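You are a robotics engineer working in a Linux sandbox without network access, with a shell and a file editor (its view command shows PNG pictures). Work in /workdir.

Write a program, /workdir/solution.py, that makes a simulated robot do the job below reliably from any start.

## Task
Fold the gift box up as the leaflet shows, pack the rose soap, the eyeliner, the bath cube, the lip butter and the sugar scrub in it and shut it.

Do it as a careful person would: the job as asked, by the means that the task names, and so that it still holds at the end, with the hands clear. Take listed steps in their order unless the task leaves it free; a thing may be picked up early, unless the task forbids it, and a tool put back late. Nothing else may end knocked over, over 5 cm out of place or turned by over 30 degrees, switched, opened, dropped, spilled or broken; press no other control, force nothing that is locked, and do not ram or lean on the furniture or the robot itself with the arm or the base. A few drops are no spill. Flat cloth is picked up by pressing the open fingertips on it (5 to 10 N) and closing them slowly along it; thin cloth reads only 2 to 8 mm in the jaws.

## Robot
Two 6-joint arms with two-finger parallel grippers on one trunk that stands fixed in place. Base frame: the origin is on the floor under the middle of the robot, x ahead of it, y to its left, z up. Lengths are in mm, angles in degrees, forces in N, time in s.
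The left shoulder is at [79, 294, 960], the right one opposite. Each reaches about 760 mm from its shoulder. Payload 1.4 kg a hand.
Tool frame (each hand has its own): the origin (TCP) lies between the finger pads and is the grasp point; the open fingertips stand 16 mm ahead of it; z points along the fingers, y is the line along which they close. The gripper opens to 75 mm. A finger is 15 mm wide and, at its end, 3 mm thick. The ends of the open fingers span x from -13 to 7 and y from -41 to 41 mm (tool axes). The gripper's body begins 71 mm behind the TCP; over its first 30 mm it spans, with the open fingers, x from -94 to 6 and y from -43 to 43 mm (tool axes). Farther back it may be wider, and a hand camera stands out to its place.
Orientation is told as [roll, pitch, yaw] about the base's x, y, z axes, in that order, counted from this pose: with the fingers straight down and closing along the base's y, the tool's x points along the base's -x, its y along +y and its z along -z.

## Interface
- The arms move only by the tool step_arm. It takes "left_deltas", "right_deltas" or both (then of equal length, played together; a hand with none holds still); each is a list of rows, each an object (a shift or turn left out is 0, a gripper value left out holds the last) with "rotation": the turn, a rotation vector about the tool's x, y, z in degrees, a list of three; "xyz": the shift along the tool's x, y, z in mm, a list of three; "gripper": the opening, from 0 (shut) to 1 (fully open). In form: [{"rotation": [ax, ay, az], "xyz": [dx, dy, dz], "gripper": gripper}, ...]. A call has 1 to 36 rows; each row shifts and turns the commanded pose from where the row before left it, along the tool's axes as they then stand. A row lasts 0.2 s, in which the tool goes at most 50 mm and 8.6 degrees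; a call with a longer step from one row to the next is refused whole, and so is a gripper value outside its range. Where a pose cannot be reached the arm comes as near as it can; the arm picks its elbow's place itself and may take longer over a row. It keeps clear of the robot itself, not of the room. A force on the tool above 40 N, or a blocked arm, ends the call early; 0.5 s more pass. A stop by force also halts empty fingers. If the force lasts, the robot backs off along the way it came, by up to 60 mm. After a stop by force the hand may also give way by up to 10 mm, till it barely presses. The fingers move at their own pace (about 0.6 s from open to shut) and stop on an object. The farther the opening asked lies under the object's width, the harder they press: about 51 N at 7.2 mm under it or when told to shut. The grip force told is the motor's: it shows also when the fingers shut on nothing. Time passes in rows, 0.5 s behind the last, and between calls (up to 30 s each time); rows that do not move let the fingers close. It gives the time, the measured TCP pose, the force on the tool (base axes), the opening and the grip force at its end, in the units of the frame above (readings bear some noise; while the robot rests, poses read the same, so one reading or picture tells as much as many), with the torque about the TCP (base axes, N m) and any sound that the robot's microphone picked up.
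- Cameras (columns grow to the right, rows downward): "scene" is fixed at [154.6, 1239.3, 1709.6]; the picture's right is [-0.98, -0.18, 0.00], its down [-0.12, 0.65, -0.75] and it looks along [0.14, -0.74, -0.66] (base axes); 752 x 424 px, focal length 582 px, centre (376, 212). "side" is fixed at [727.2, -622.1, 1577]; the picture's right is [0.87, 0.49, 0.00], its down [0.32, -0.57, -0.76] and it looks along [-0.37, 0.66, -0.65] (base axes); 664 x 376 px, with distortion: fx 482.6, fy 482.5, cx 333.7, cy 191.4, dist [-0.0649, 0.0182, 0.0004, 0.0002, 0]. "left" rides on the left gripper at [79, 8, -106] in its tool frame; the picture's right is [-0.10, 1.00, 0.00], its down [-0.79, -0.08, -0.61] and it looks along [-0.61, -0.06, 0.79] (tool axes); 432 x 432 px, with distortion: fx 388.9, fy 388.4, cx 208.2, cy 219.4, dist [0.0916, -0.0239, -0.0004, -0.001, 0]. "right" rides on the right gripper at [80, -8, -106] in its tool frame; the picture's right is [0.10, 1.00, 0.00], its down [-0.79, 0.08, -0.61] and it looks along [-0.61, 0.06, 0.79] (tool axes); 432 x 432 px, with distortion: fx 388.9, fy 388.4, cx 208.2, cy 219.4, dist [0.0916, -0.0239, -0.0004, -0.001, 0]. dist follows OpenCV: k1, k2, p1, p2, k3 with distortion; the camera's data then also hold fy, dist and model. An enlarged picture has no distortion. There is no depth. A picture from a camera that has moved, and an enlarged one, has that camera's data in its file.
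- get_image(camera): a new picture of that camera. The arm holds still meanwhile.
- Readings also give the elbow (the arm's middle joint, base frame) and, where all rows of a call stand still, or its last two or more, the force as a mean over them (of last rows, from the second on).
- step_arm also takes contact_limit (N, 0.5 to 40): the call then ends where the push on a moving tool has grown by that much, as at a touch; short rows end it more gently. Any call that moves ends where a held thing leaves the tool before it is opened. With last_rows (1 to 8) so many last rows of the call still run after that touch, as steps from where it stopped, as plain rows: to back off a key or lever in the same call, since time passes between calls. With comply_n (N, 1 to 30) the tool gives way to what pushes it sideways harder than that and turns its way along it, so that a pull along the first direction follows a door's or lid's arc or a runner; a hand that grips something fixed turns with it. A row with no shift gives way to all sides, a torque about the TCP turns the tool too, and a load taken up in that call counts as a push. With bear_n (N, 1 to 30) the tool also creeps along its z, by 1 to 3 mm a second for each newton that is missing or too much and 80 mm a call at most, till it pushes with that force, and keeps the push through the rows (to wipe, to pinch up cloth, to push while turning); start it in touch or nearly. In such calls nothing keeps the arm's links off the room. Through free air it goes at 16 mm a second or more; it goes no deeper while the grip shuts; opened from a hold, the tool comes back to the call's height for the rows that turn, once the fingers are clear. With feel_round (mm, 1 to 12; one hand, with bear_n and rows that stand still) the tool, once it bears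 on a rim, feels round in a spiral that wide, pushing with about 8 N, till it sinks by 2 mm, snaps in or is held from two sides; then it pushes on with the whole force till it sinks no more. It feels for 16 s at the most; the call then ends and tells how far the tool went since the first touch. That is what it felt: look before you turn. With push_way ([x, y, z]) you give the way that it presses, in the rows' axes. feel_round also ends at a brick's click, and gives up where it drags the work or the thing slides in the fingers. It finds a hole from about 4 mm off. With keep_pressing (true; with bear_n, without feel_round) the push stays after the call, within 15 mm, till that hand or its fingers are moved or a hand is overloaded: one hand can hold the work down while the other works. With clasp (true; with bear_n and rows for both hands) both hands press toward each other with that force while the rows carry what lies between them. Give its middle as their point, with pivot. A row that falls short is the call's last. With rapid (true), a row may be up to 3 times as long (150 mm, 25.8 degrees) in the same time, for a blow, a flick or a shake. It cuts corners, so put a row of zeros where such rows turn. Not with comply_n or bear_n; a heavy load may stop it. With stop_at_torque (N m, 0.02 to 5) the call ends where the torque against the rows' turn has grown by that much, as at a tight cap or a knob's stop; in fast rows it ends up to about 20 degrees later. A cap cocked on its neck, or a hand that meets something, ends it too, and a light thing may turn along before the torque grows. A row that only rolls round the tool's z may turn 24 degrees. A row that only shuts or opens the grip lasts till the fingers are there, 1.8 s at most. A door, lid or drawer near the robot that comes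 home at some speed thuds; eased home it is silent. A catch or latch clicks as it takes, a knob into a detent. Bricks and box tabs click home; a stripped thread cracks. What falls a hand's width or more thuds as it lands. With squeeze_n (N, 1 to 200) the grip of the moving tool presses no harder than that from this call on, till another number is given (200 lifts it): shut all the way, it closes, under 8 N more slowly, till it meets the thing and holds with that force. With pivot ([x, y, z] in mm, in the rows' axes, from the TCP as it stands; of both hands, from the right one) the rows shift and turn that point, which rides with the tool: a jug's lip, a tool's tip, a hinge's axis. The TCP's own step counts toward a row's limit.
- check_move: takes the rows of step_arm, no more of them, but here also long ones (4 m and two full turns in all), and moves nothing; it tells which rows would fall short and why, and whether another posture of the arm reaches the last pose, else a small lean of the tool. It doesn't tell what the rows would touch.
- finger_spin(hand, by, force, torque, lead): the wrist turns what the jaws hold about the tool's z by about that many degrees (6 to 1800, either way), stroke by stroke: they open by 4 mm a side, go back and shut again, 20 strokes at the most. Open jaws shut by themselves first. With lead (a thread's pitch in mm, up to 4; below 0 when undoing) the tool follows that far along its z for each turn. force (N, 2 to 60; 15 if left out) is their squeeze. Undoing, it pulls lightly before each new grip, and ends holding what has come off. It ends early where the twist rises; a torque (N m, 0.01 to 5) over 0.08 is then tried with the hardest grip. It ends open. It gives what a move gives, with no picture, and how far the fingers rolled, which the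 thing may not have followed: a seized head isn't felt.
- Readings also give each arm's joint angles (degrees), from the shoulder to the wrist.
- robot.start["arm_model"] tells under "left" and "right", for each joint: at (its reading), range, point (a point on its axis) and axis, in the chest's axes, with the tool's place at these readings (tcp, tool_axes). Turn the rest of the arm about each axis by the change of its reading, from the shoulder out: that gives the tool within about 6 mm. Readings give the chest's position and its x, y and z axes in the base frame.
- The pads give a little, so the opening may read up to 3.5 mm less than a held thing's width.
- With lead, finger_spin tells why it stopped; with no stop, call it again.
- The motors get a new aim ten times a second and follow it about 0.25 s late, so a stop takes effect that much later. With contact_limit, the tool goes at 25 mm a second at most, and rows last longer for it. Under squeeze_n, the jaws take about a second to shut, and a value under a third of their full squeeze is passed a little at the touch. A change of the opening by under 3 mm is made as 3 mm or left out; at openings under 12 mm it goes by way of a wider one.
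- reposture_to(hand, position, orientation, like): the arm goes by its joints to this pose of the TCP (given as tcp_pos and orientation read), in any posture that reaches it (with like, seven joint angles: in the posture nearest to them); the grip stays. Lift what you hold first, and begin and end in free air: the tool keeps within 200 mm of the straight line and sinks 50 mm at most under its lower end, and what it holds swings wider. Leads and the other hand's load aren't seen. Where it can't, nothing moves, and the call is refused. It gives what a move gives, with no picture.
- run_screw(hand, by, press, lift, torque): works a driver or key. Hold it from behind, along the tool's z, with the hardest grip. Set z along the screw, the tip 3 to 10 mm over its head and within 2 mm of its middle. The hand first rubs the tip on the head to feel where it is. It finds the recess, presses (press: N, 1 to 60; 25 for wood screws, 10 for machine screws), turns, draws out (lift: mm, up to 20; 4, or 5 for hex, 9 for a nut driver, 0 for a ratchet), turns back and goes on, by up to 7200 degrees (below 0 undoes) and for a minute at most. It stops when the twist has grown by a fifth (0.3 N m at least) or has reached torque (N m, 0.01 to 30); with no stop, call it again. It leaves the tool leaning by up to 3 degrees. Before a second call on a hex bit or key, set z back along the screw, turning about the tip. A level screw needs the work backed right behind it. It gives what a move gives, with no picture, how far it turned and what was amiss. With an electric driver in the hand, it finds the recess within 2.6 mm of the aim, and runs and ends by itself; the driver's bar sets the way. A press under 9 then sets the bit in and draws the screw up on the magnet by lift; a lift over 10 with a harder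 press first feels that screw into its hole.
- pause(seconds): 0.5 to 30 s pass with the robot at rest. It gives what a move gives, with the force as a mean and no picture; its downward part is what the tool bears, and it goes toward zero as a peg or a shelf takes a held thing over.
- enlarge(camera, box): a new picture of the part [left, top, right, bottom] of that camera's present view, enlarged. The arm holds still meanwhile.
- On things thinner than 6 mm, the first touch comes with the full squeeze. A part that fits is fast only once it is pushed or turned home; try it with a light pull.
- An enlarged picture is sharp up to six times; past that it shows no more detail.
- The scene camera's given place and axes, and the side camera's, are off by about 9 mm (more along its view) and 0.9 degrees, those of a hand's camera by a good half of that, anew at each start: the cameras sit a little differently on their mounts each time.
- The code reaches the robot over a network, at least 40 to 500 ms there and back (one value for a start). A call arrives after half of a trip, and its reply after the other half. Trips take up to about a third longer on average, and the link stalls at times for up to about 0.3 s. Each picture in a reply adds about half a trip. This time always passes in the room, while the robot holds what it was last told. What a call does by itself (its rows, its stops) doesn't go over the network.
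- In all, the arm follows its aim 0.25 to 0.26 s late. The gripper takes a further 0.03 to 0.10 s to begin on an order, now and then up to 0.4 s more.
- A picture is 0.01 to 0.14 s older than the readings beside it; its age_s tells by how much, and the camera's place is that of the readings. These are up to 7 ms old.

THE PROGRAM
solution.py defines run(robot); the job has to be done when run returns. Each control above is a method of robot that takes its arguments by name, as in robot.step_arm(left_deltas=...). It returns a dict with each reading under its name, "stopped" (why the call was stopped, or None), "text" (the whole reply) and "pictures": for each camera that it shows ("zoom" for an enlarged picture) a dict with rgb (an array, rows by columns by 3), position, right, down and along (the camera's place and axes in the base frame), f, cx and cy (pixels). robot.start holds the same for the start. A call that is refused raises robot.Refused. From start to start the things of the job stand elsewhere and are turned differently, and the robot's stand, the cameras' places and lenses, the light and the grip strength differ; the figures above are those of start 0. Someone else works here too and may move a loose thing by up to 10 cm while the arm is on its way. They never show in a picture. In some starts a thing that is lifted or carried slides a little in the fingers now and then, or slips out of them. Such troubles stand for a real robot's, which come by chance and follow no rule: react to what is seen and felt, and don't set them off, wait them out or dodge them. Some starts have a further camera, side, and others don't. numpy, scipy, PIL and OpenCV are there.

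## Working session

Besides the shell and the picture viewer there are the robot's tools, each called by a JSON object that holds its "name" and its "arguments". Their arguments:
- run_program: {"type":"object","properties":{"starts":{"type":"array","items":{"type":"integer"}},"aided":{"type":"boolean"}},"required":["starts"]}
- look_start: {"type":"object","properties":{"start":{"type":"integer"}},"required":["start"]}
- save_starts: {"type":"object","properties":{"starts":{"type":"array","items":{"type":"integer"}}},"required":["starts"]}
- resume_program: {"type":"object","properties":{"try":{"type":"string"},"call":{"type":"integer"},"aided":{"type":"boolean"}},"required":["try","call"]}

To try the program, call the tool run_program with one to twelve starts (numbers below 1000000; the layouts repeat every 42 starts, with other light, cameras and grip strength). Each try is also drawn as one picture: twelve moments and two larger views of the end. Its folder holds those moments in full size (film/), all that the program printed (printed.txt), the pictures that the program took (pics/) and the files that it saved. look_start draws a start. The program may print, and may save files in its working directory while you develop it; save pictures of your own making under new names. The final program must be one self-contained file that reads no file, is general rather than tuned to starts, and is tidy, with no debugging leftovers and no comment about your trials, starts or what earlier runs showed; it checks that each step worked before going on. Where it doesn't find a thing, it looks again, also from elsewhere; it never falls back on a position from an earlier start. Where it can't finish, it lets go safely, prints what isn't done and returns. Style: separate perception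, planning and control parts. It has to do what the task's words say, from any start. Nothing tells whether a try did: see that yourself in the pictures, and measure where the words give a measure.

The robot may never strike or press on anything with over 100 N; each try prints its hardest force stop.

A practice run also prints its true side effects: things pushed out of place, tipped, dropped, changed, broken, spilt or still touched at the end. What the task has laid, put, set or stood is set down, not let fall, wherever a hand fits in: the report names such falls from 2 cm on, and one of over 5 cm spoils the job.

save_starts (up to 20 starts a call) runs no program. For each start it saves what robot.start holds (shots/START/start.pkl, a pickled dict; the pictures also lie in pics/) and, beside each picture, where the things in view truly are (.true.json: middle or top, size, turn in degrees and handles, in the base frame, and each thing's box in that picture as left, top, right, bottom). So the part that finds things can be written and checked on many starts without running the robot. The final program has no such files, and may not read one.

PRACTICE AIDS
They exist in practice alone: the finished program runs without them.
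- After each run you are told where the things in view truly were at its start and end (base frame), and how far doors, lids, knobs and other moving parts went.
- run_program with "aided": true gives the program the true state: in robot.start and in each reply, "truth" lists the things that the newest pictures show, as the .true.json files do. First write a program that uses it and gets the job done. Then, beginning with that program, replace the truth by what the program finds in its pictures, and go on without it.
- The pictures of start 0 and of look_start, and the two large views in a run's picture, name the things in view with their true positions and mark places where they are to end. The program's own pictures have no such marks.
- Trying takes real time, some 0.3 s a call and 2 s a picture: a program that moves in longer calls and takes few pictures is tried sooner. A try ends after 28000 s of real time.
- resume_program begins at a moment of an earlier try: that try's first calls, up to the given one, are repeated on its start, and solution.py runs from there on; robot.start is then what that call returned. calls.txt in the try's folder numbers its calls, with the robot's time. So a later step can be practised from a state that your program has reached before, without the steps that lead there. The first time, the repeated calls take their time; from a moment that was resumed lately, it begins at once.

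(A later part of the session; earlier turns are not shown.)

```bash
cd /workdir; cat src/i_pairs.py src/k_hands.py
```

```text
# ======================================================================================
# Planning: folding with two hands
# ======================================================================================

@dataclass(frozen=True, eq=False)
class Move:
    """What one hand does: it comes from `hover` to the first of its steps; `work` names the panels it may touch.

    `boxes` holds the box's state at each step. The hand stays a while after `peak` steps, so that the crease sets.
    """
    side: str
    hover: Step
    steps: list
    work: tuple
    cost: float
    boxes: list = None
    peak: int = None

    def key_steps(self):
        return self.steps[:-1:max(len(self.steps) // 8, 1)] + [self.steps[-1], self.hover]

    def room(self, world):
        if not self.boxes:
            return world.room(self.side, self.key_steps(), self.work)
        room = replace(world, box=self.boxes[0]).room(self.side, [self.hover, self.steps[0]], self.work)
        for i in range(len(self.steps) - 1, 0, -4):
            if room > 0:
                room = min(room, replace(world, box=self.boxes[i]).room(self.side, [self.steps[i]], self.work))
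        return room


def feasible(world, moves, count):
    """The cheapest moves that an arm can make, with their cost and spheres."""
    found = []
    for move in sorted(moves, key=lambda move: move.cost):
        room = move.room(world)
        if room > 0:
            found.append((move.cost + 0.5 * max(12 - room, 0), move, world.spheres(move.side, move.key_steps())))
            if len(found) == count:
                break
    return found


def plan_one(world, moves):
    """The best of some moves while the other arm stays where it is."""
    plans = [Plan(cost + 0.03 * world.effort(move.side, world.posture(move.side, move.hover)), (move,))
             for cost, move, _ in feasible(world, moves, 10)]
    return min(plans, key=lambda plan: plan.cost, default=Plan())


def plan_pair(world, holds, moves):
    """The best pair of a hold for one hand and a move for the other."""
    best, pairs = Plan(), []
    for side in SIGN:
        if found := feasible(world.alone(side), [move for move in moves if move.side == side], 30):
            pairs += itertools.product(feasible(world.alone(OTHER[side]), [hold for hold in holds if hold.side != side], 200), found)
    for (hold_cost, hold, holding), (move_cost, move, moving) in sorted(pairs, key=lambda pair: pair[0][0] + pair[1][0]):
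        if hold_cost + move_cost >= best.cost:
            break
        room = min((between_arms(moving, centres) - RADII).min() for centres in holding[:-1])
        cost = hold_cost + move_cost + 0.5 * max(20 - room, 0)
        if room > 0 and cost < best.cost:
            best = Plan(cost, (hold, move))
    return best


def holds_on(box, side, spots, force):
    """Ways to press panels that lie on the table down with the shut fingers; a spot is panel, u, v and cost."""
    holds = []
    for (name, u, v, cost), yaw, lean in itertools.product(spots, range(0, 360, 30), (0, 15, -15, 28, -28)):
        step = fingertip_at(box.at(u, v, CARD), hand_axes(heading(yaw), 0, lean), -UP, force)
        hover = step.pressing(NO_FORCE).shifted(UP * HOVER)
        holds.append(Move(side, hover, [step], (name, "front", "top"), cost + 0.5 * abs(lean)))
    return holds


def ear_pushes(box, side, ear, peak):
    """Ways to push an ear round with the shut fingers.

    At first the fingertips lead and push low, or else the side wall would tip in and jam the ear on the card below.
    """
    signs = np.sign(PANELS[ear].hinge)
    angles = np.linspace(box[ear] - 24, peak, int((peak - box[ear]) / 12) + 4)
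    bent = [box.bent({ear: angle}) for angle in angles]
    touches = [(b.on(ear, *signs * [81.5 + 12, 83.2 + 44], -CARD / 2), b.rotations[INDEX[ear], :, 2]) for b in bent]
    touches = [(flat(point, max(point[2], TABLE_Z + 11)), toward) for point, toward in touches]
    outward, inward = signs[0] * box.axes[:, 0], -signs[1] * box.axes[:, 1]
    moves = []
    for yaw, lean, slant in itertools.product(range(-120, 121, 20), (0, 12, -12, 24), (0, 8, 16, -10)):
        upright = hand_axes(turn(UP * yaw) @ cross(inward, UP), 0, lean)
        slanted = [turn(cross(UP, outward) * slant * np.clip((100 - angle) / 70, 0, 1)) @ upright for angle in angles]
        early = max(finger_lead(axes, unit(flat(toward)), 38) for axes, (_, toward) in zip(slanted[1:5], touches[1:]))
        leads = [max(finger_lead(axes, toward, 38), 0) for axes, (_, toward) in zip(slanted, touches)]
        if max(leads) < 26:
            steps = [fingertip_at(point - toward * lead, axes, toward, 0.01 * max(angle, 0))
                     for (point, toward), lead, axes, angle in zip(touches, leads, slanted, angles)]
            cost = 0.2 * abs(lean) + 0.1 * abs(slant) + 0.4 * max(leads[5:], default=0) + max(early + 2, 0)
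            moves.append(Move(side, steps[0].shifted(UP * 60), steps, (ear,), cost))
    return moves


def plan_ear(world, ear):
    """One hand holds the blank down while the other pushes an ear in."""
    box, sign = world.box, np.sign(PANELS[ear].hinge[0])
    if "front" in ear:
        holds = holds_on(box, "left", [("base", -30 * sign, 40, 0), ("back", 0, 125, 0), ("lid", 0, 170, 3)], 22)
        holds += holds_on(box, "right", [("inner", -55 * sign, -175, 10), ("inner", -20 * sign, -185, 10)], 22)
    else:
        holds = holds_on(box, "right", [("front", u, -120, 0) for u in (0, -45, 45)], 22)
    return plan_pair(world, holds, [move for side in SIGN for move in ear_pushes(box, side, ear, 150)])


# Angles of the front wall, its top and the inner wall; how far out the finger bears on that; tilt and opening of the hand.
ROLL = ((50, 3, 20, 24, 42, 0), (70, 3, 20, 27, 30, 0), (86, 4, 22, 29, 15, 0), (89, 13, 38, 30, 10, 26), (87, 28, 42, 33, 8, 46),
        (85, 36, 56, 36, 5, 52), (85, 38, 75, 37, 0, 52), (86, 42, 92, 38, 0, 46), (88, 46, 106, 39, 0, 36), (89, 52, 116, 41, 0, 24),
        (90, 58, 120, 43, 0, 13))
FRONT_WALL = ("front", "top", "inner", "left front ear", "right front ear")
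CREASE = 120.0  # the moment at which a long crease yields, in N mm


def front_rolls(box, side):
    """Ways to raise the front wall and roll the inner wall over the ears.

    The shut fingers lift the flap and carry it up. Then the jaws open: the inner finger wipes the inner wall over and
    down, starting near its root so that the wall's top bends first, and the outer one comes down behind the wall.
    """
    outward = -box.axes[:, 1]
    _, reach, height = box.local(box.on("inner", 0, -197.4, -CARD / 2))
    low = max(height / 2 - 2, 4)
    keys = [(box.at(0, v, up), NO_FORCE, tilt, 0) for v, up, tilt in ((reach - 10, low, 45), (reach + 8, low, 45), (-168, 28, 48))]
    for front, top, inner, radius, tilt, opening in ROLL:
        bent = box.bent({"front": front, "top": top, "inner": inner})
        slope = front + top + inner
        wipe = np.clip(abs(slope - 180) / 60, 0, 0.5)
        force = np.array([0, -wipe, 1]) * CREASE / (radius + 7) if opening else UP * CREASE / (radius + 60)
        keys.append((bent.on("inner", 0, -146.3 - radius, -CARD / 2 - 2.5 * max(sind(slope - tilt), 0)),
                     bent.rotations[INDEX["inner"]] @ force, tilt, opening))
    moves = []
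    for u, lean, flip in itertools.product((-50, -42, -56), (22, 30, 14), (1, -1)):
        steps = []
        for point, force, tilt, opening in keys:
            contact = np.array([7 * np.sign(lean), -flip * opening / 2, 0])
            pose = Pose.placing(contact, point + u * box.axes[:, 0], hand_axes(outward, -tilt, lean, flip))
            steps.append(Step(pose, opening, force, contact))
        moves.append(Move(side, steps[0].shifted(UP * 45), steps + [replace(steps[-1], opening=0)], FRONT_WALL,
                          0.3 * abs(u + 50) + 0.8 * abs(lean - 22)))
    return moves


def ridge_presses(box, side):
    """Ways to press the far end of the rolled wall's top down with the shut fingers."""
    presses = []
    for u, yaw, lean, tilt in itertools.product((72, 64), range(0, 360, 15), (0, 12, -12, 24, -24), (0, 12, -12)):
        step = Step(Pose(box.at(u, -80, 60), box.axes @ hand_axes(heading(yaw), tilt, lean)), 0)
        presses.append(Move(side, step.shifted(UP * 40), [step], FRONT_WALL + ("right side",),
                            0.4 * abs(lean) + 0.4 * abs(tilt) + 20 * abs(sind(yaw))))
    return presses


def plan_roll(world):
    """The left hand holds the floor down while the right one rolls the front wall, and then presses that wall home."""
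    box = world.box
    rolled = replace(world, box=box.bent(dict(zip(FRONT_WALL, ROLL[-1][:3]))))
    rolls, presses = [], ridge_presses(box, "left")
    for _, roll, _ in feasible(world.alone("right"), front_rolls(box, "right"), 4):
        pinch = roll.steps[-2]
        press = plan_one(rolled.with_arm("right", world.posture("right", pinch), pinch.opening), presses)
        if press.moves:
            rolls.append(replace(roll, cost=roll.cost + press.cost))
    spots = [("base", u, v, 0.1 * (v - 30) + 0.2 * (u + 45)) for u in (0, -25, -45) for v in (30, 48)]
    return plan_pair(world, holds_on(box, "left", spots, 26), rolls)


# ======================================================================================
# Control: arms and cameras
# ======================================================================================

class Trouble(Exception):
    """A step could not be done."""


class Hands:
    """Drives the arms to true poses, and takes pictures."""

    def __init__(self, robot, belief):
        self.robot, self.belief, self.reading = robot, belief, dict(robot.start)
        self.aims = {side: self.posture(side) for side in SIGN}
        self.trims = {side: np.zeros(6) for side in SIGN}
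        self.jaws = {side: self.width(side) for side in SIGN}
        self.progress, self.clicks = 0, 0
        self.samples = {name: self._view(name, picture) for name, picture in robot.start["pictures"].items()}

    def posture(self, side):
        return np.delete(np.array(self.reading[side + "_joint angles"], float), 2)

    def width(self, side):
        return self.reading[side + "_width"]

    def strain(self, side):
        """The torques with which the joints press on something."""
        return (self.aims[side] - self.trims[side] - self.posture(side)) / MOTOR_GIVE

    def pose(self, side):
        return self.belief.model(side).pose(self.posture(side) - GEAR_GIVE * self.strain(side))

    def step(self, side):
        return Step(self.pose(side), self.jaws[side])

    def picture(self, name, box=None):
        reply = self._call("enlarge", camera=name, box=box) if box else self._call("get_image", camera=name)
        return self._view(name, reply["pictures"]["zoom" if box else name])

    def wait(self, seconds):
        for done in range(0, seconds, 30):
            self._call("pause", seconds=min(seconds - done, 30))

    def travel(self, side, path, opening):
        """Go through free air by way of some postures; tells whether the arm got there."""
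        self.trims[side] = np.zeros(6)
        last = path[-1] + ((path[-2] if len(path) > 1 else self.aims[side]) - path[-1]) * 0.03
        if not self._play({side: [(posture, opening) for posture in path[:-1] + [last, path[-1]]]}):
            return False
        self.anchor(side)
        return True

    def anchor(self, side):
        """After a stop the robot may aim elsewhere than it is thought to; a free hand shows where."""
        for _ in range(2):
            goal = self.aims[side]
            shift, angle = hand_pose(side, goal).gap(hand_pose(side, self.posture(side)))
            if shift > 6 or angle > 2:
                self.aims[side] = self.posture(side)
                self._play({side: [(goal, self.jaws[side])]})

    def follow(self, ways, **options):
        """Take one hand or both through steps, each in a row or more; tells whether they went all the way."""
        return self._play({side: [(self._aim(side, step), step.opening) for step in steps]
                           for side, steps in ways.items()}, **options)

    def insist(self, ways, **options):
        """Like follow, but it goes on where the robot stops because the card has slid in the jaws."""
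        idle = {side: [(self.aims[side], self.jaws[side])] for side in SIGN if side not in ways}
        trims = dict(self.trims)
        while not self.follow(ways, **options):
            if "left the tool" not in str(self.reading["stopped"]) or idle and not self._play(idle):
                return False
            self.trims = dict(trims)
            ways = {side: steps[min(self.progress, len(steps) - 1):] for side, steps in ways.items()}
        return True

    def move(self, side, step, pace=30.0, **options):
        """Go straight to a step, by `pace` mm a row."""
        start = self.step(side)
        shift, angle = start.pose.gap(step.pose)
        return self.follow({side: start.line(step, int(max(shift / pace, angle / 7)) + 1)}, **options)

    def grip(self, side, opening, **options):
        """Work the jaws while the hand keeps its aim."""
        return self._play({side: [(self.aims[side], opening)] * 3}, **options)

    def settle(self, side, step, tolerance=1.0):
        """Work off what the joints' friction leaves between a free hand and its goal."""
        model = self.belief.model(side)
        goal = model.posture(step.pose, exact=True)
        for _ in range(4):
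            shift, angle = model.pose(self.posture(side)).gap(step.pose)
            if shift < tolerance and angle < 0.6 * tolerance:
                break
            trim = self.trims[side] + goal - self.posture(side)
            self.trims[side] = trim / max(np.abs(trim).max() / 3, 1)
            self.follow({side: [step]})

    def touch(self, side, step):
        """Come down till the hand's contact point lightly touches; tells how much higher than the step it does."""
        above = step.shifted(9 * UP)
        self.move(side, above)
        self.settle(side, above)
        depth = 0.5 + 5 / self.belief.model(side).stiffness(self.posture(side))
        way = above.line(step.shifted(-depth * UP), 4)
        for _ in range(4):
            self.follow({side: way})
            height = self.pose(side).at(step.contact)[2] - step.pose.at(step.contact)[2]
            if self.reading[side + "_wrist_force"][2] > 4:
                break
            way = [way[-1].shifted(-2 * UP)]
        return height

    def _aim(self, side, step):
        model = self.belief.model(side)
        posture = model.posture(step.pose, exact=True)
        return posture + model.give(posture, step.force, step.contact) + self.trims[side]

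    def _play(self, ways, **options):
        rows, ends = {side: [] for side in ways}, []
        aims, jaws = dict(self.aims), dict(self.jaws)
        for goals in zip(*ways.values()):
            goals = dict(zip(ways, goals))
            for count in itertools.count(1):
                parts = {side: self._rows(side, aims[side], goal[0], count) for side, goal in goals.items()}
                if all(np.linalg.norm(row["xyz"]) < 48 and np.linalg.norm(row["rotation"]) < 8.4
                       for part in parts.values() for row in part):
                    break
            for side, (aim, opening) in goals.items():
                if abs(opening - ways[side][-1][1]) < 3:
                    opening = ways[side][-1][1]
                if abs(opening - jaws[side]) >= 3 or (opening != jaws[side] and opening in (0, JAWS)):
                    parts[side][0]["gripper"], jaws[side] = float(np.clip(opening / JAWS, 0, 1)), opening
                rows[side] += parts[side]
                aims[side] = aim
            ends.append(len(rows[side]))
        for first in range(0, ends[-1], 36):
            reply = self._call("step_arm", **{side + "_deltas": rows[side][first:first + 36] for side in rows}, **options)
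            if reply["stopped"] or "out of reach" in reply["text"]:
                for side in SIGN if reply["stopped"] else ways:
                    self.aims[side], self.trims[side] = self.posture(side), np.zeros(6)
                self.jaws.update({side: self.width(side) for side in ways})
                row = re.search(r"in row (\d+)", str(reply["stopped"]))
                self.progress = np.searchsorted(ends, first + int(row[1]) if row else ends[-1])
                return False
        self.aims, self.jaws = aims, jaws
        return True

    @staticmethod
    def _rows(side, start, goal, count):
        if np.array_equal(start, goal):
            return [{"xyz": [0.0] * 3, "rotation": [0.0] * 3} for _ in range(count)]
        poses = [hand_pose(side, posture).backed(TIP_AHEAD) for posture in np.linspace(start, goal, count + 1)]
        return [{"xyz": ((b.point - a.point) @ a.axes).tolist(), "rotation": turn_vector(a.axes.T @ b.axes).tolist()}
                for a, b in zip(poses, poses[1:])]

    def _call(self, tool, **arguments):
        reply = getattr(self.robot, tool)(**arguments)
        self.reading.update(reply)
        self.clicks += "".join(re.findall(r"heard:.*", reply["text"])).count("click")
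        return reply

    def _view(self, name, picture):
        return View(name, picture, {side: self.posture(side) for side in SIGN}, {side: self.width(side) for side in SIGN})
```

```bash
cd /workdir; cat src/j_lid.py
```

```text
# ======================================================================================
# Planning: the lid
# ======================================================================================

LID_LENGTH, TUCK_LENGTH = 162.9, 44.9
LID_CREASE, RIDGE = np.array([86.5, 54.5]), np.array([-78.0, 56.0])  # v and height; the ridge is the front wall's inner edge
HOOKED = 14.0
TUCKED, SHUT = 169.0, 182.0


def swung(box, angle):
    """The box with the lid swung up from the table: first the back wall rises, then the lid bends. At 180 it is level."""
    back = min(angle - box["lid"], 90)
    return box.bent({"back": back, "lid": angle - back})


def swing(box):
    return box["back"] + box["lid"]


def lid_lifts(box, side, peak=62):
    """Ways to take the lid by its tuck, lift it off the table with the back wall, and let it down till it rests."""
    angles = np.r_[np.linspace(box["back"], peak, 14), np.linspace(peak, rest_angle(peak), 6)[1:]]
    boxes = [box.bent({"back": angle, "tuck": min(box["tuck"], max(110 - angle, box["tuck"] - 20))}) for angle in angles]
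    moves = []
    for u, lean, flip in itertools.product((0, -35, 35), (0, 15, -15, 30, -30), (1, -1)):
        steps = [Step(Pose(b.on("tuck", u, 302.4 + 20) + b.rotations[INDEX["lid"], :, 1] * b["back"] / 30,
                           hand_axes(box.axes[:, 1], swing(b) + b["tuck"] - 90, lean, flip)), 0) for b in boxes]
        opened = replace(steps[0], opening=24)
        moves.append(Move(side, Step(opened.pose.backed(50), 24), [opened, steps[0]] + steps, ("tuck",),
                          0.1 * abs(u) + 0.4 * abs(lean), boxes[:1] * 2 + boxes, 16))
    return moves


def lid_push(box, axes, u, reach, moment=CREASE):
    """The step at which the shut fingers bear on the outside of the lid, `reach` from its crease."""
    toward = box.rotations[INDEX["lid"], :, 2]
    lead = max(finger_lead(axes, toward, LID_LENGTH - reach), 0)
    return fingertip_at(box.on("lid", u, 139.5 + reach, -CARD / 2 - lead), axes, toward, moment / reach)


def behind_lid(box, step):
    """The step from which fingers come under the lid, clear of its end."""
    _, v, _ = box.local(box.on("lid", 0, 302.4) - step.pose.point + box.at(0, 0))
    return step.pressing(NO_FORCE).shifted((max(v, 0) + 25) * box.axes[:, 1] + 15 * UP)


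def back_pushes(box, side):
    """Ways to push the back wall upright.

    A push on the lid may bend the lid's crease instead. So the fingers only lift the lid out of their way,
    run down it, and push on the wall itself.
    """
    moves = []
    for slant, u, lean, flip in itertools.product((60, 53, 46), (0, 30, -30), (0, 15, -15), (1, -1)):
        axes, steep = hand_axes(box.axes[:, 1], -slant, lean, flip), max(126 - slant + box["lid"] / 4, swing(box))
        keys = np.r_[np.linspace((max(swing(box) - 8, 7), 130), (steep, 130), 12), np.linspace((steep, 130), (steep, 50), 6)[1:]]
        boxes = [swung(box, angle) for angle, _ in keys]
        steps = [lid_push(b, axes, u, reach, CREASE / 2) for b, (_, reach) in zip(boxes, keys)]
        steps += steps[-1].line(Step(Pose(box.at(u, 137, 22), axes), 0), 5)
        walls = [box.bent({"back": angle}) for angle in np.linspace(36, 90, 8)]
        steps += [fingertip_at(b.on("back", u, 86.5 + 36, -CARD / 2), axes, b.rotations[INDEX["back"], :, 2], b["back"] / 18) for b in walls]
        boxes += boxes[-1:] * 5 + walls
        hover, peak = behind_lid(box, steps[0]), len(steps)
        steps += steps[-1].pressing(NO_FORCE).line(Step(Pose(box.at(u, 220, 45), axes), 0), 10)
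        boxes[len(keys):] = walls[-1:] * (len(steps) - len(keys))
        moves.append(Move(side, hover, steps, ("back", "lid", "tuck"), 0.8 * (60 - slant) + 0.1 * abs(u) + 0.3 * abs(lean), boxes, peak))
    return moves


def astride(box, u, slant, lean, flip, slack=1.5):
    """The step at which the jaws stand astride the front wall, with the inner finger hooked over its ridge."""
    opening = (10 + HOOKED * sind(slant) + slack) / cosd(slant)
    pad = [0, flip * (opening - slack) / 2, -HOOKED]
    return Step(Pose.placing(pad, box.at(u, *RIDGE), hand_axes(box.axes[:, 1], slant, lean, flip)), opening)


def on_finger(box, slant, depth):
    """The box with the tuck's end on the back of the hooked finger, or just before it, at a depth behind the finger's end."""
    along, across = depth - HOOKED, np.interp(depth, (0, 32, 80), (2.5, 7.5, 22))
    ahead = LID_CREASE[0] - RIDGE[0] + along * sind(slant) - across * cosd(slant)
    up = RIDGE[1] - LID_CREASE[1] + along * cosd(slant) + across * sind(slant)
    cosine = (ahead**2 + up**2 - LID_LENGTH**2 - TUCK_LENGTH**2) / (2 * LID_LENGTH * TUCK_LENGTH)
    tuck = max(np.degrees(np.arccos(min(cosine, 1))), box["tuck"])
    slope = bearing((ahead, up)) + bearing((LID_LENGTH + TUCK_LENGTH * cosd(tuck), TUCK_LENGTH * sind(tuck)))
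    return box.bent({"back": 90, "lid": 90 - slope, "tuck": tuck})


def shutting(box):
    """Rows of the box's state, the slant of the hooked finger and how far it is drawn out, and the lid's resistance.

    The lid comes over till the tuck's end is at the hooked finger. That finger rights itself, which bends the tuck,
    and then guides it into the box like a shoehorn.
    """
    first = np.interp(box["tuck"], (30, 60), (55, 41))
    bending = [(on_finger(box, slant, depth), slant, 0, 2) for slant, depth in np.linspace((first, 66), (16, 54), 9)]
    rows = [(swung(box, angle), first, 0, 1) for angle in np.linspace(swing(box) - 8, swing(bending[0][0]), 25)] + bending
    bent = bending[-1][0].bent({"lid": 0, "tuck": 100})
    rows += [(swung(bent, angle), 16, 0, 3.5) for angle in np.linspace(swing(bending[-1][0]), TUCKED, 11)[1:]]
    rows += [(swung(bent, TUCKED + drawn / 12), 16 + drawn / 3, drawn, 3.5) for drawn in (0, 5, 10, 16, 24, 36, 50)]
    return rows + [(swung(bent, angle), *rows[-1][1:]) for angle in np.linspace(swing(rows[-1][0]), SHUT, 7)[1:]]


def shoehorns(box, side):
    """Ways to hold the box by its front wall and to guide the tuck in."""
    rows, moves = shutting(box), []
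    boxes = [row[0].bent({"tuck": 100}) for row in rows]
    for u, lean, flip in itertools.product((0, -20, 20), (0, 12, -12, 24, -24), (1, -1)):
        steps = [astride(box, u, slant, lean, flip, 1.5 + min(drawn, 10)).shifted(UP * drawn) for _, slant, drawn, _ in rows]
        opened = astride(box, u, rows[0][1], lean, flip, 14)
        moves.append(Move(side, opened.shifted(UP * 55), [opened] + steps[1:], FRONT_WALL + ("tuck", "lid"),
                          0.1 * abs(u) + 0.5 * abs(lean), boxes))
    return moves


def lid_pushes(box, side):
    """Ways to push the lid over from behind and down."""
    rows, moves = shutting(box), []
    for u, yaw, slant in itertools.product((0, 30, -30), range(0, 360, 30), (38, 30, 46)):
        upright, steps = box.axes @ hand_axes(heading(yaw)), []
        for state, _, _, resistance in rows:
            axes = turn(-box.axes[:, 0] * np.interp(swing(state), (110, 150), (slant, 26))) @ upright
            steps.append(lid_push(state, axes, u, np.interp(swing(state), (65, 95), (130, 100)), resistance * CREASE))
        lead = finger_lead(steps[0].pose.axes, rows[0][0].rotations[INDEX["lid"], :, 2], 33)
        moves.append(Move(side, behind_lid(box, steps[0]), steps, ("lid", "tuck"),
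                          0.1 * abs(u) + 0.3 * abs(slant - 38) + 0.5 * max(lead, 0), [row[0] for row in rows]))
    return moves


def plan_shut(world):
    return plan_pair(world, shoehorns(world.box, "right"), lid_pushes(world.box, "left"))


def floor_holds(box):
    """Ways for the right hand to hold the floor down, clear of the rising lid."""
    spots = [("base", u, v, 0.1 * (v + 45) + 0.1 * abs(u)) for u in (0, -40, 40) for v in (-45, -20)]
    return [replace(hold, steps=2 * hold.steps, boxes=[box, swung(box, 92)]) for hold in holds_on(box, "right", spots, 20)]


def plan_back(world):
    return plan_pair(world, floor_holds(world.box), back_pushes(world.box, "left"))


def plan_lift(world):
    """The lid is lifted off the table where the back wall can then be raised, and the box be packed and shut."""
    box = world.box
    lifted, standing = (replace(world, box=swung(box, angle)) for angle in (20, 42))
    later = packing_cost(standing)
    for planner, state in ((plan_shut, standing), (plan_back, lifted)):
        if later == np.inf or (later := later + planner(state).cost) == np.inf:
            return Plan()
    plan = plan_pair(world, floor_holds(box), lid_lifts(box, "left"))
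    return Plan(plan.cost + later, plan.moves)


# ======================================================================================
# Planning: the gifts
# ======================================================================================

BEDS = {"rose soap": (-28, 36), "eyeliner": (0, -48), "bath cube": (34, 36), "lip butter": (-30, -11), "sugar scrub": (29, -10)}
LOW_CARRY, HIGH_CARRY = 30.0, 72.0
# Kinds of holds: their leans, skews and tilts, and whether they take the near end.
PLAIN = (0, 15, -15, 30, -30, 42, -45), (0,), (0,), (False,)
AWKWARD = range(-45, 46, 9), (0, 10, -10, 20, -20, 32, -32), (0, 14, -14), (False,)
REMOTE = (36, 42, 46, -36, -42, -46), *AWKWARD[1:3], (True,)


@dataclass(frozen=True, eq=False)
class Grip:
    """A hand's hold on a gift: the bearing of the jaws in the gift's axes, and the hand's lean and tilt.

    Jaws that come askew turn the gift as they close. A gift at the end of the arm's reach is taken by its `near_end`.
    """
    side: str
    gift: Gift
    across: float
    lean: float
    skew: float
    tilt: float
    near_end: bool

    @property
    def width(self):
        return self.gift.size[0 if self.across % 180 == 0 else 1]

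    @property
    def offset(self):
        return self.near_end * (4 if self.gift.round else (sum(self.gift.size[:2]) - self.width) * 0.4)

    @property
    def place(self):
        return self.gift.place + [0, 0, self.skew]

    def step(self, place, level, opening=0.0):
        """Where the hand is when the gift lies at a place."""
        across = heading(place[2] + self.across)
        height = 4 + 6 * cosd(self.lean) + 7 * abs(sind(self.lean)) + self.width / 2 * abs(sind(self.tilt))
        point = flat(place, level + height) + np.sign(self.lean) * self.offset * cross(UP, across)
        return Step(Pose.placing([0, 0, -6], point, hand_axes(across, self.tilt, self.lean)), opening)

    def around(self, gap):
        width = self.width if self.gift.round else (self.width + 20 * abs(sind(self.skew))) / cosd(self.skew)
        return self.step(self.place, self.gift.level, min(width + 2 * gap, JAWS))

    @property
    def lookout(self):
        """The step at which the open hand points at the gift from above the box's walls."""
        pose = self.around(0).pose
        return Step(pose.backed(-45 / pose.axes[2, 2]).shifted(UP * 12), JAWS)


def grips(world, gift, kind=PLAIN):
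    """The holds of a kind that can be taken on a gift where it lies, each with its cost."""
    found = []
    bearings = range(0, 360, 30) if gift.round else (90, 270, 0, 180) if gift.size[0] < 62 else (90, 270)
    for side, *choice in itertools.product(SIGN, bearings, *kind):
        grip = Grip(side, gift, *choice)
        if abs(grip.skew) > (10 if gift.round else 72 - grip.width):
            continue
        step = grip.around(9)
        room = world.without(gift).alone(side).room(side, [step, step.shifted(UP * 35), grip.lookout], ("base",))
        if room > 0:
            cost = 0.5 * (abs(grip.lean) + grip.width + grip.offset - min(room, 10)) + abs(grip.skew) + 2 * abs(grip.tilt)
            found.append((cost + 0.03 * world.effort(side, world.posture(side, step)), grip))
    return sorted(found, key=lambda pair: pair[0])


def carry_way(world, grip, place, level):
    """Steps that take a gift low over the table, and over the wall of the box where they must, to a place; or None."""
    gift, box, radius = grip.gift, world.box, grip.gift.radius
    start, goal = np.r_[grip.place, gift.level], np.r_[place, level]
    middle = (start + goal)[:2] / 2
    for via in (middle, box.at(0, -160)[:2], middle - [80, 0], middle - [160, 60]):
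        legs = np.linalg.norm([via - start[:2], goal[:2] - via], axis=1)
        count = int(max(legs.sum() / 18, abs(goal[2] - start[2]) / 7)) + 3
        way = np.linspace(start, goal, count)
        for axis in (0, 1):
            way[:, axis] = np.interp(np.linspace(0, legs.sum(), count), (0, legs[0], legs.sum()), (start[axis], via[axis], goal[axis]))
        centres = np.c_[way[:, :2], np.full(count, TABLE_Z + LOW_CARRY + 10)]
        way[:, 3] = TABLE_Z + np.interp(box.distances(centres).min(0) - radius, (30, 75), (HIGH_CARRY, LOW_CARRY))
        centres[:, 2] = way[:, 3] + radius
        if min(beyond_leaflet(centres - UP * radius, world.leaflet).min() - 15, box.distances(centres).min() - 4) < radius:
            continue
        way = np.r_[np.linspace(start, way[0], 4)[1:-1], way, np.linspace(way[-1], goal, 5)[1:]]
        steps = [grip.step(point[:3], point[3], grip.width) for point in way]
        if world.room(grip.side, steps[::-2], ("base",)) > 0:
            return [replace(step, opening=0) for step in steps]
    return None


def best_carry(world, holds, goals, level):
    """The best of some holds and the way on which it takes its gift to one of some places (x, y, yaw, cost), or None."""
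    options = []
    for cost, grip in holds:
        free = world.without(grip.gift).alone(grip.side)
        for *place, extra in goals:
            for turned in wrap(place[2] - grip.place[2]) + np.array([0, -360, 360]):
                if abs(turned) < 200:
                    options.append((cost + extra + 0.03 * abs(turned), grip, free, np.r_[place[:2], grip.place[2] + turned]))
    best, best_cost = None, np.inf
    for cost, grip, free, place in sorted(options, key=lambda option: option[0])[::len(options) // 15000 + 1]:
        if cost - 12 >= best_cost:
            break
        released = grip.step(place, level, grip.width + 8)
        room = free.room(grip.side, [released, released.shifted(UP * HOVER)], ("base",))
        if room > 0 and cost - 2 * min(room, 6) < best_cost and (steps := carry_way(free, grip, place, level)):
            best, best_cost = (grip, place, steps), cost - 2 * min(room, 6)
    return best


def plan_carry(world, gift, goals, level, kinds=(PLAIN, AWKWARD, REMOTE)):
    """The hold on a gift, the place it goes to and the steps that take it there; or None."""
    return next(filter(None, (best_carry(world, grips(world, gift, kind), goals, level) for kind in kinds)), None)


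def beds(box, gift):
    """Places for a gift in the box, with their costs."""
    skews = {turned: 0 if gift.round else abs(wrap(turned, gift.period)) for turned in range(0, 360, 15)}
    return [(*box.at(*BEDS[gift.name])[:2], box.place[2] + turned, 0.4 * skew)
            for turned, skew in skews.items() if (gift.size[0] - gift.size[1]) * sind(skew) < 11]


def bedded(box, gift, tolerance):
    return gift.set_down and np.linalg.norm(box.local(gift.middle)[:2] - BEDS[gift.name]) < tolerance


def packing_cost(world):
    """How far the right hand has to lean to reach the farthest bed."""
    gift = next(gift for gift in all_gifts() if BEDS[gift.name] == max(BEDS.values()))
    gift.found(np.array(beds(world.box, gift)[0][:3]) + [6, 6, 0], FLOOR_Z)
    holds = grips(world, gift, ((24, 33, 42, -24, -33, -42), (0, 30, -30), *PLAIN[2:]))
    return min((0.8 * (abs(grip.lean) - 24) for _, grip in holds if grip.side == "right"), default=np.inf)


# ======================================================================================
# Planning: where to work
# ======================================================================================

HOME = np.array([395.0, 135.0, 0.0])  # where both arms reach the box well
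HANDY = np.array([420.0, -150.0])  # where the right arm can take any hold on a gift
SIDES = ("left side", "right side")
EARS = ("left back ear", "right back ear", "right front ear", "left front ear")
WINGS = ("left wing", "right wing")
MOVING_COST = 14.0


class Table:
    """The part of the table's top that is known to be there: between the things on it, as it stands about square to the robot."""
    DIRECTIONS = np.array([heading(side + skew) for side in range(0, 360, 90) for skew in (-8, 0, 8)])

    def __init__(self, box, leaflet, gifts):
        points = np.vstack([box.corners(["base"]), box.at(0, 220), put(LEAFLET, leaflet), [gift.middle for gift in gifts]])
        self.reaches = (points @ self.DIRECTIONS.T).max(0)

    def beyond(self, points):
        return (points @ self.DIRECTIONS.T - self.reaches).max(-1)


def slide(box, place):
    """The box on its way to a place."""
    count = int(max(np.linalg.norm((place - box.place)[:2]) / 14, abs(place[2] - box.place[2]) / 3)) + 2
    return [box.moved(between) for between in np.linspace(box.place, place, count)]


def pulls(boxes, side):
    """Ways to slide the box by a side wall that stands."""
    moves = []
    for name, v, lean, flip in itertools.product(SIDES, (0, 35, -35), (0, 15, -15, 30, -30), (1, -1)):
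        if boxes[0][name] > 60:
            sign = PANELS[name].outward[0]
            steps = [Step(Pose(box.on(name, sign * 104, v), hand_axes(sign * box.axes[:, 0], box[name] - 90, lean, flip)), 0) for box in boxes]
            steps[0] = replace(steps[0], opening=30)
            moves.append(Move(side, steps[0].shifted(UP * 55), steps, (name,), 0.05 * abs(v - 20) + 0.3 * abs(lean), boxes))
    return moves


def drags(boxes, side):
    """Ways to slide the flat blank with the open fingertips; it follows best if they bear on its middle."""
    moves, lying = [], tuple(name for name in NAMES if boxes[0].corners([name])[:, 2].max() < FLOOR_Z + 2)
    for u, v, yaw, lean in itertools.product((0, -40, 40, -80), (60, 20, 110), range(0, 360, 30), (0, 15, -15, 30)):
        contact = np.array([7.0 * np.sign(lean), 0, 0])
        poses = [Pose.placing(contact, box.at(u, v, CARD), box.axes @ hand_axes(heading(yaw), 0, lean)) for box in boxes]
        pull = (poses[-1].point - poses[0].point) / max(np.linalg.norm(poses[-1].point - poses[0].point), 15)
        steps = [Step(pose, JAWS, 12 * (0.4 * pull - UP), contact) for pose in poses]
        moves.append(Move(side, Step(poses[0], JAWS).shifted(UP * HOVER), steps, lying, 0.2 * np.hypot(u, v - 60) + 0.4 * abs(lean), boxes))
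    return moves


def plan_slide(world, place):
    boxes = slide(world.box, place)
    return plan_one(world.alone("left"), pulls(boxes, "left") or drags(boxes, "left"))


def beyond_work(points, boxes, spheres=()):
    """Distance of sets of points to some states of the box, as seen from above, and to the spheres of arms at work."""
    listed = points.reshape(-1, 3)
    distances = [box.distances(listed * [1, 1, 0] + UP * (TABLE_Z + height)).min(0) for box in boxes for height in (2, 20)]
    for centres in spheres:
        low = centres[:, 2] - RADII < TABLE_Z + 70
        distances.append((spatial.distance.cdist(listed, centres[low]) - RADII[low]).min(1, initial=np.inf))
    return np.min(distances, 0).reshape(points.shape[:-1]).min(-1)


def in_the_way(gifts, boxes, spheres=()):
    return [gift for gift in gifts if gift.level == TABLE_Z and beyond_work(gift.top(gift.place), boxes, spheres) < 12]


def best_place(world, table, planner, fixed):
    """The place for the box at which some work is best done, if it is worth moving for, and the plan for that work there.

    Gifts other than the `fixed` ones count as a cost only, since they can be set aside.
    """
    box, bare = world.box, replace(world, gifts=fixed)
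    chosen, best_plan = None, planner(bare)
    best_cost, hoped = best_plan.cost, 28.0
    places = grid(HOME, (100, 180, 20), (20, 45, 10))
    extras = (MOVING_COST + (0 if max(box[name] for name in SIDES) > 60 else 25)
              + np.linalg.norm((places - HOME) * [0.12, 0.06, 0.35], axis=1))
    gap = min(beyond_leaflet(box.carry(EDGE_PANEL, EDGE_POINT), world.leaflet).min() - 2, 15)
    for extra, place in sorted(zip(extras, places), key=lambda pair: pair[0]):
        if extra + 0.8 * min(best_plan.cost, hoped) >= best_cost:
            break
        boxes = [box.moved(between) for between in np.linspace(box.place, place, 6)[1:]]
        overhang = table.beyond(boxes[-1].corners(["base"])).max()
        if (overhang > 60 or in_the_way(fixed, boxes)
                or min(beyond_leaflet(b.carry(EDGE_PANEL, EDGE_POINT), world.leaflet).min() for b in boxes) < gap):
            continue
        extra += 6 * len(in_the_way(world.gifts, boxes)) + max(overhang - 30, 0)
        plan, hoped = planner(replace(bare, box=boxes[-1])), hoped + 0.7
        if extra + plan.cost < best_cost:
            nearby = max(planner(replace(bare, box=box.moved(place + shift * X))).cost for shift in (-6, 6))
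            cost = extra + plan.cost + np.clip(nearby - plan.cost, 0, 15)
            if cost < best_cost and plan_slide(bare, place).moves:
                chosen, best_plan, best_cost = place, plan, cost
    return chosen, best_plan


def aside_places(world, table, gift, boxes, spheres):
    """Free places for a gift, with their costs: best is well clear of all later work, and easy to reach."""
    places = grid((440, -130, gift.place[2]), (240, 300, 0 if gift.round else gift.period / 3), (20, 20, gift.period / 3))
    reach = np.linalg.norm((places - SHOULDER["right"])[:, :2], axis=1)
    known = (table.beyond(places) < 12) & (reach < 650)
    places, reach = places[known], reach[known]
    tops = gift.top(places)
    gaps = np.min([other.distance(tops).min(1) for other in world.without(gift).gifts], 0)
    room = np.minimum(beyond_work(tops, boxes[::-3] + boxes[:1], spheres), beyond_leaflet(tops, world.leaflet).min(1) - 10)
    later = beyond_work(tops, [Box.blank(*HOME), Box.blank(*HOME - 60 * Y)])
    shortfalls = np.maximum([70 - later, 45 - gaps, 35 - room, reach - 520, 290 - places[:, 0], table.beyond(places) + 10], 0)
    costs = [0.3, 0.4, 0.6, 0.1, 0.3, 0.3] @ shortfalls + 0.03 * np.linalg.norm(places - gift.place, axis=1)
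    free = [(*places[i], costs[i]) for i in np.argsort(costs) if room[i] > 19 and gaps[i] > 15]
    return free[:60] + free[60::len(free) // 100 + 1]


def next_aside(world, table, gifts, boxes, spheres):
    """One of some gifts that can be set aside, or else a neighbour that hems one in, and the places for it; or None."""
    neighbours = [other for other in world.without(*gifts).gifts for gift in gifts
                  if gift.distance(other.middle) < 110 and len(grips(world.without(other), gift)) > 2 * len(grips(world, gift))]
    for gift in gifts + neighbours:
        places = [place for place in aside_places(world, table, gift, boxes, spheres) if np.linalg.norm(place[:2] - gift.place[:2]) > 15]
        if plan_carry(world, gift, places, TABLE_Z):
            return gift, places, TABLE_Z
    return None


def halts(world, table, gift):
    """Places from which a gift can be taken to its bed; failing those, places where it is easier to reach."""
    places = aside_places(world, table, gift, [world.box], ())
    yield [place for place in places[::2] if plan_carry(
        world.without(gift), replace(gift, place=np.array(place[:3])), beds(world.box, gift), FLOOR_Z, [PLAIN])]
    distances = np.linalg.norm([place[:2] - HANDY for place in [gift.place] + places], axis=1)
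    yield [(*place[:3], distance / 2) for place, distance in zip(places, distances[1:]) if distance < distances[0] - 30]


def next_to_pack(world, table, gifts):
    """Which of some gifts to carry next, where, and at what level: to its bed, or to where it can be gripped for that."""
    errands = itertools.chain(((gift, beds(world.box, gift), FLOOR_Z) for gift in gifts),
                              ((gift, places, TABLE_Z) for gift in gifts if gift.level == TABLE_Z for places in halts(world, table, gift)))
    rounds = zip(([PLAIN], [AWKWARD, REMOTE]), itertools.tee(errands))
    return next((errand for kinds, listed in rounds for errand in listed if plan_carry(world, *errand, kinds)), None)
```

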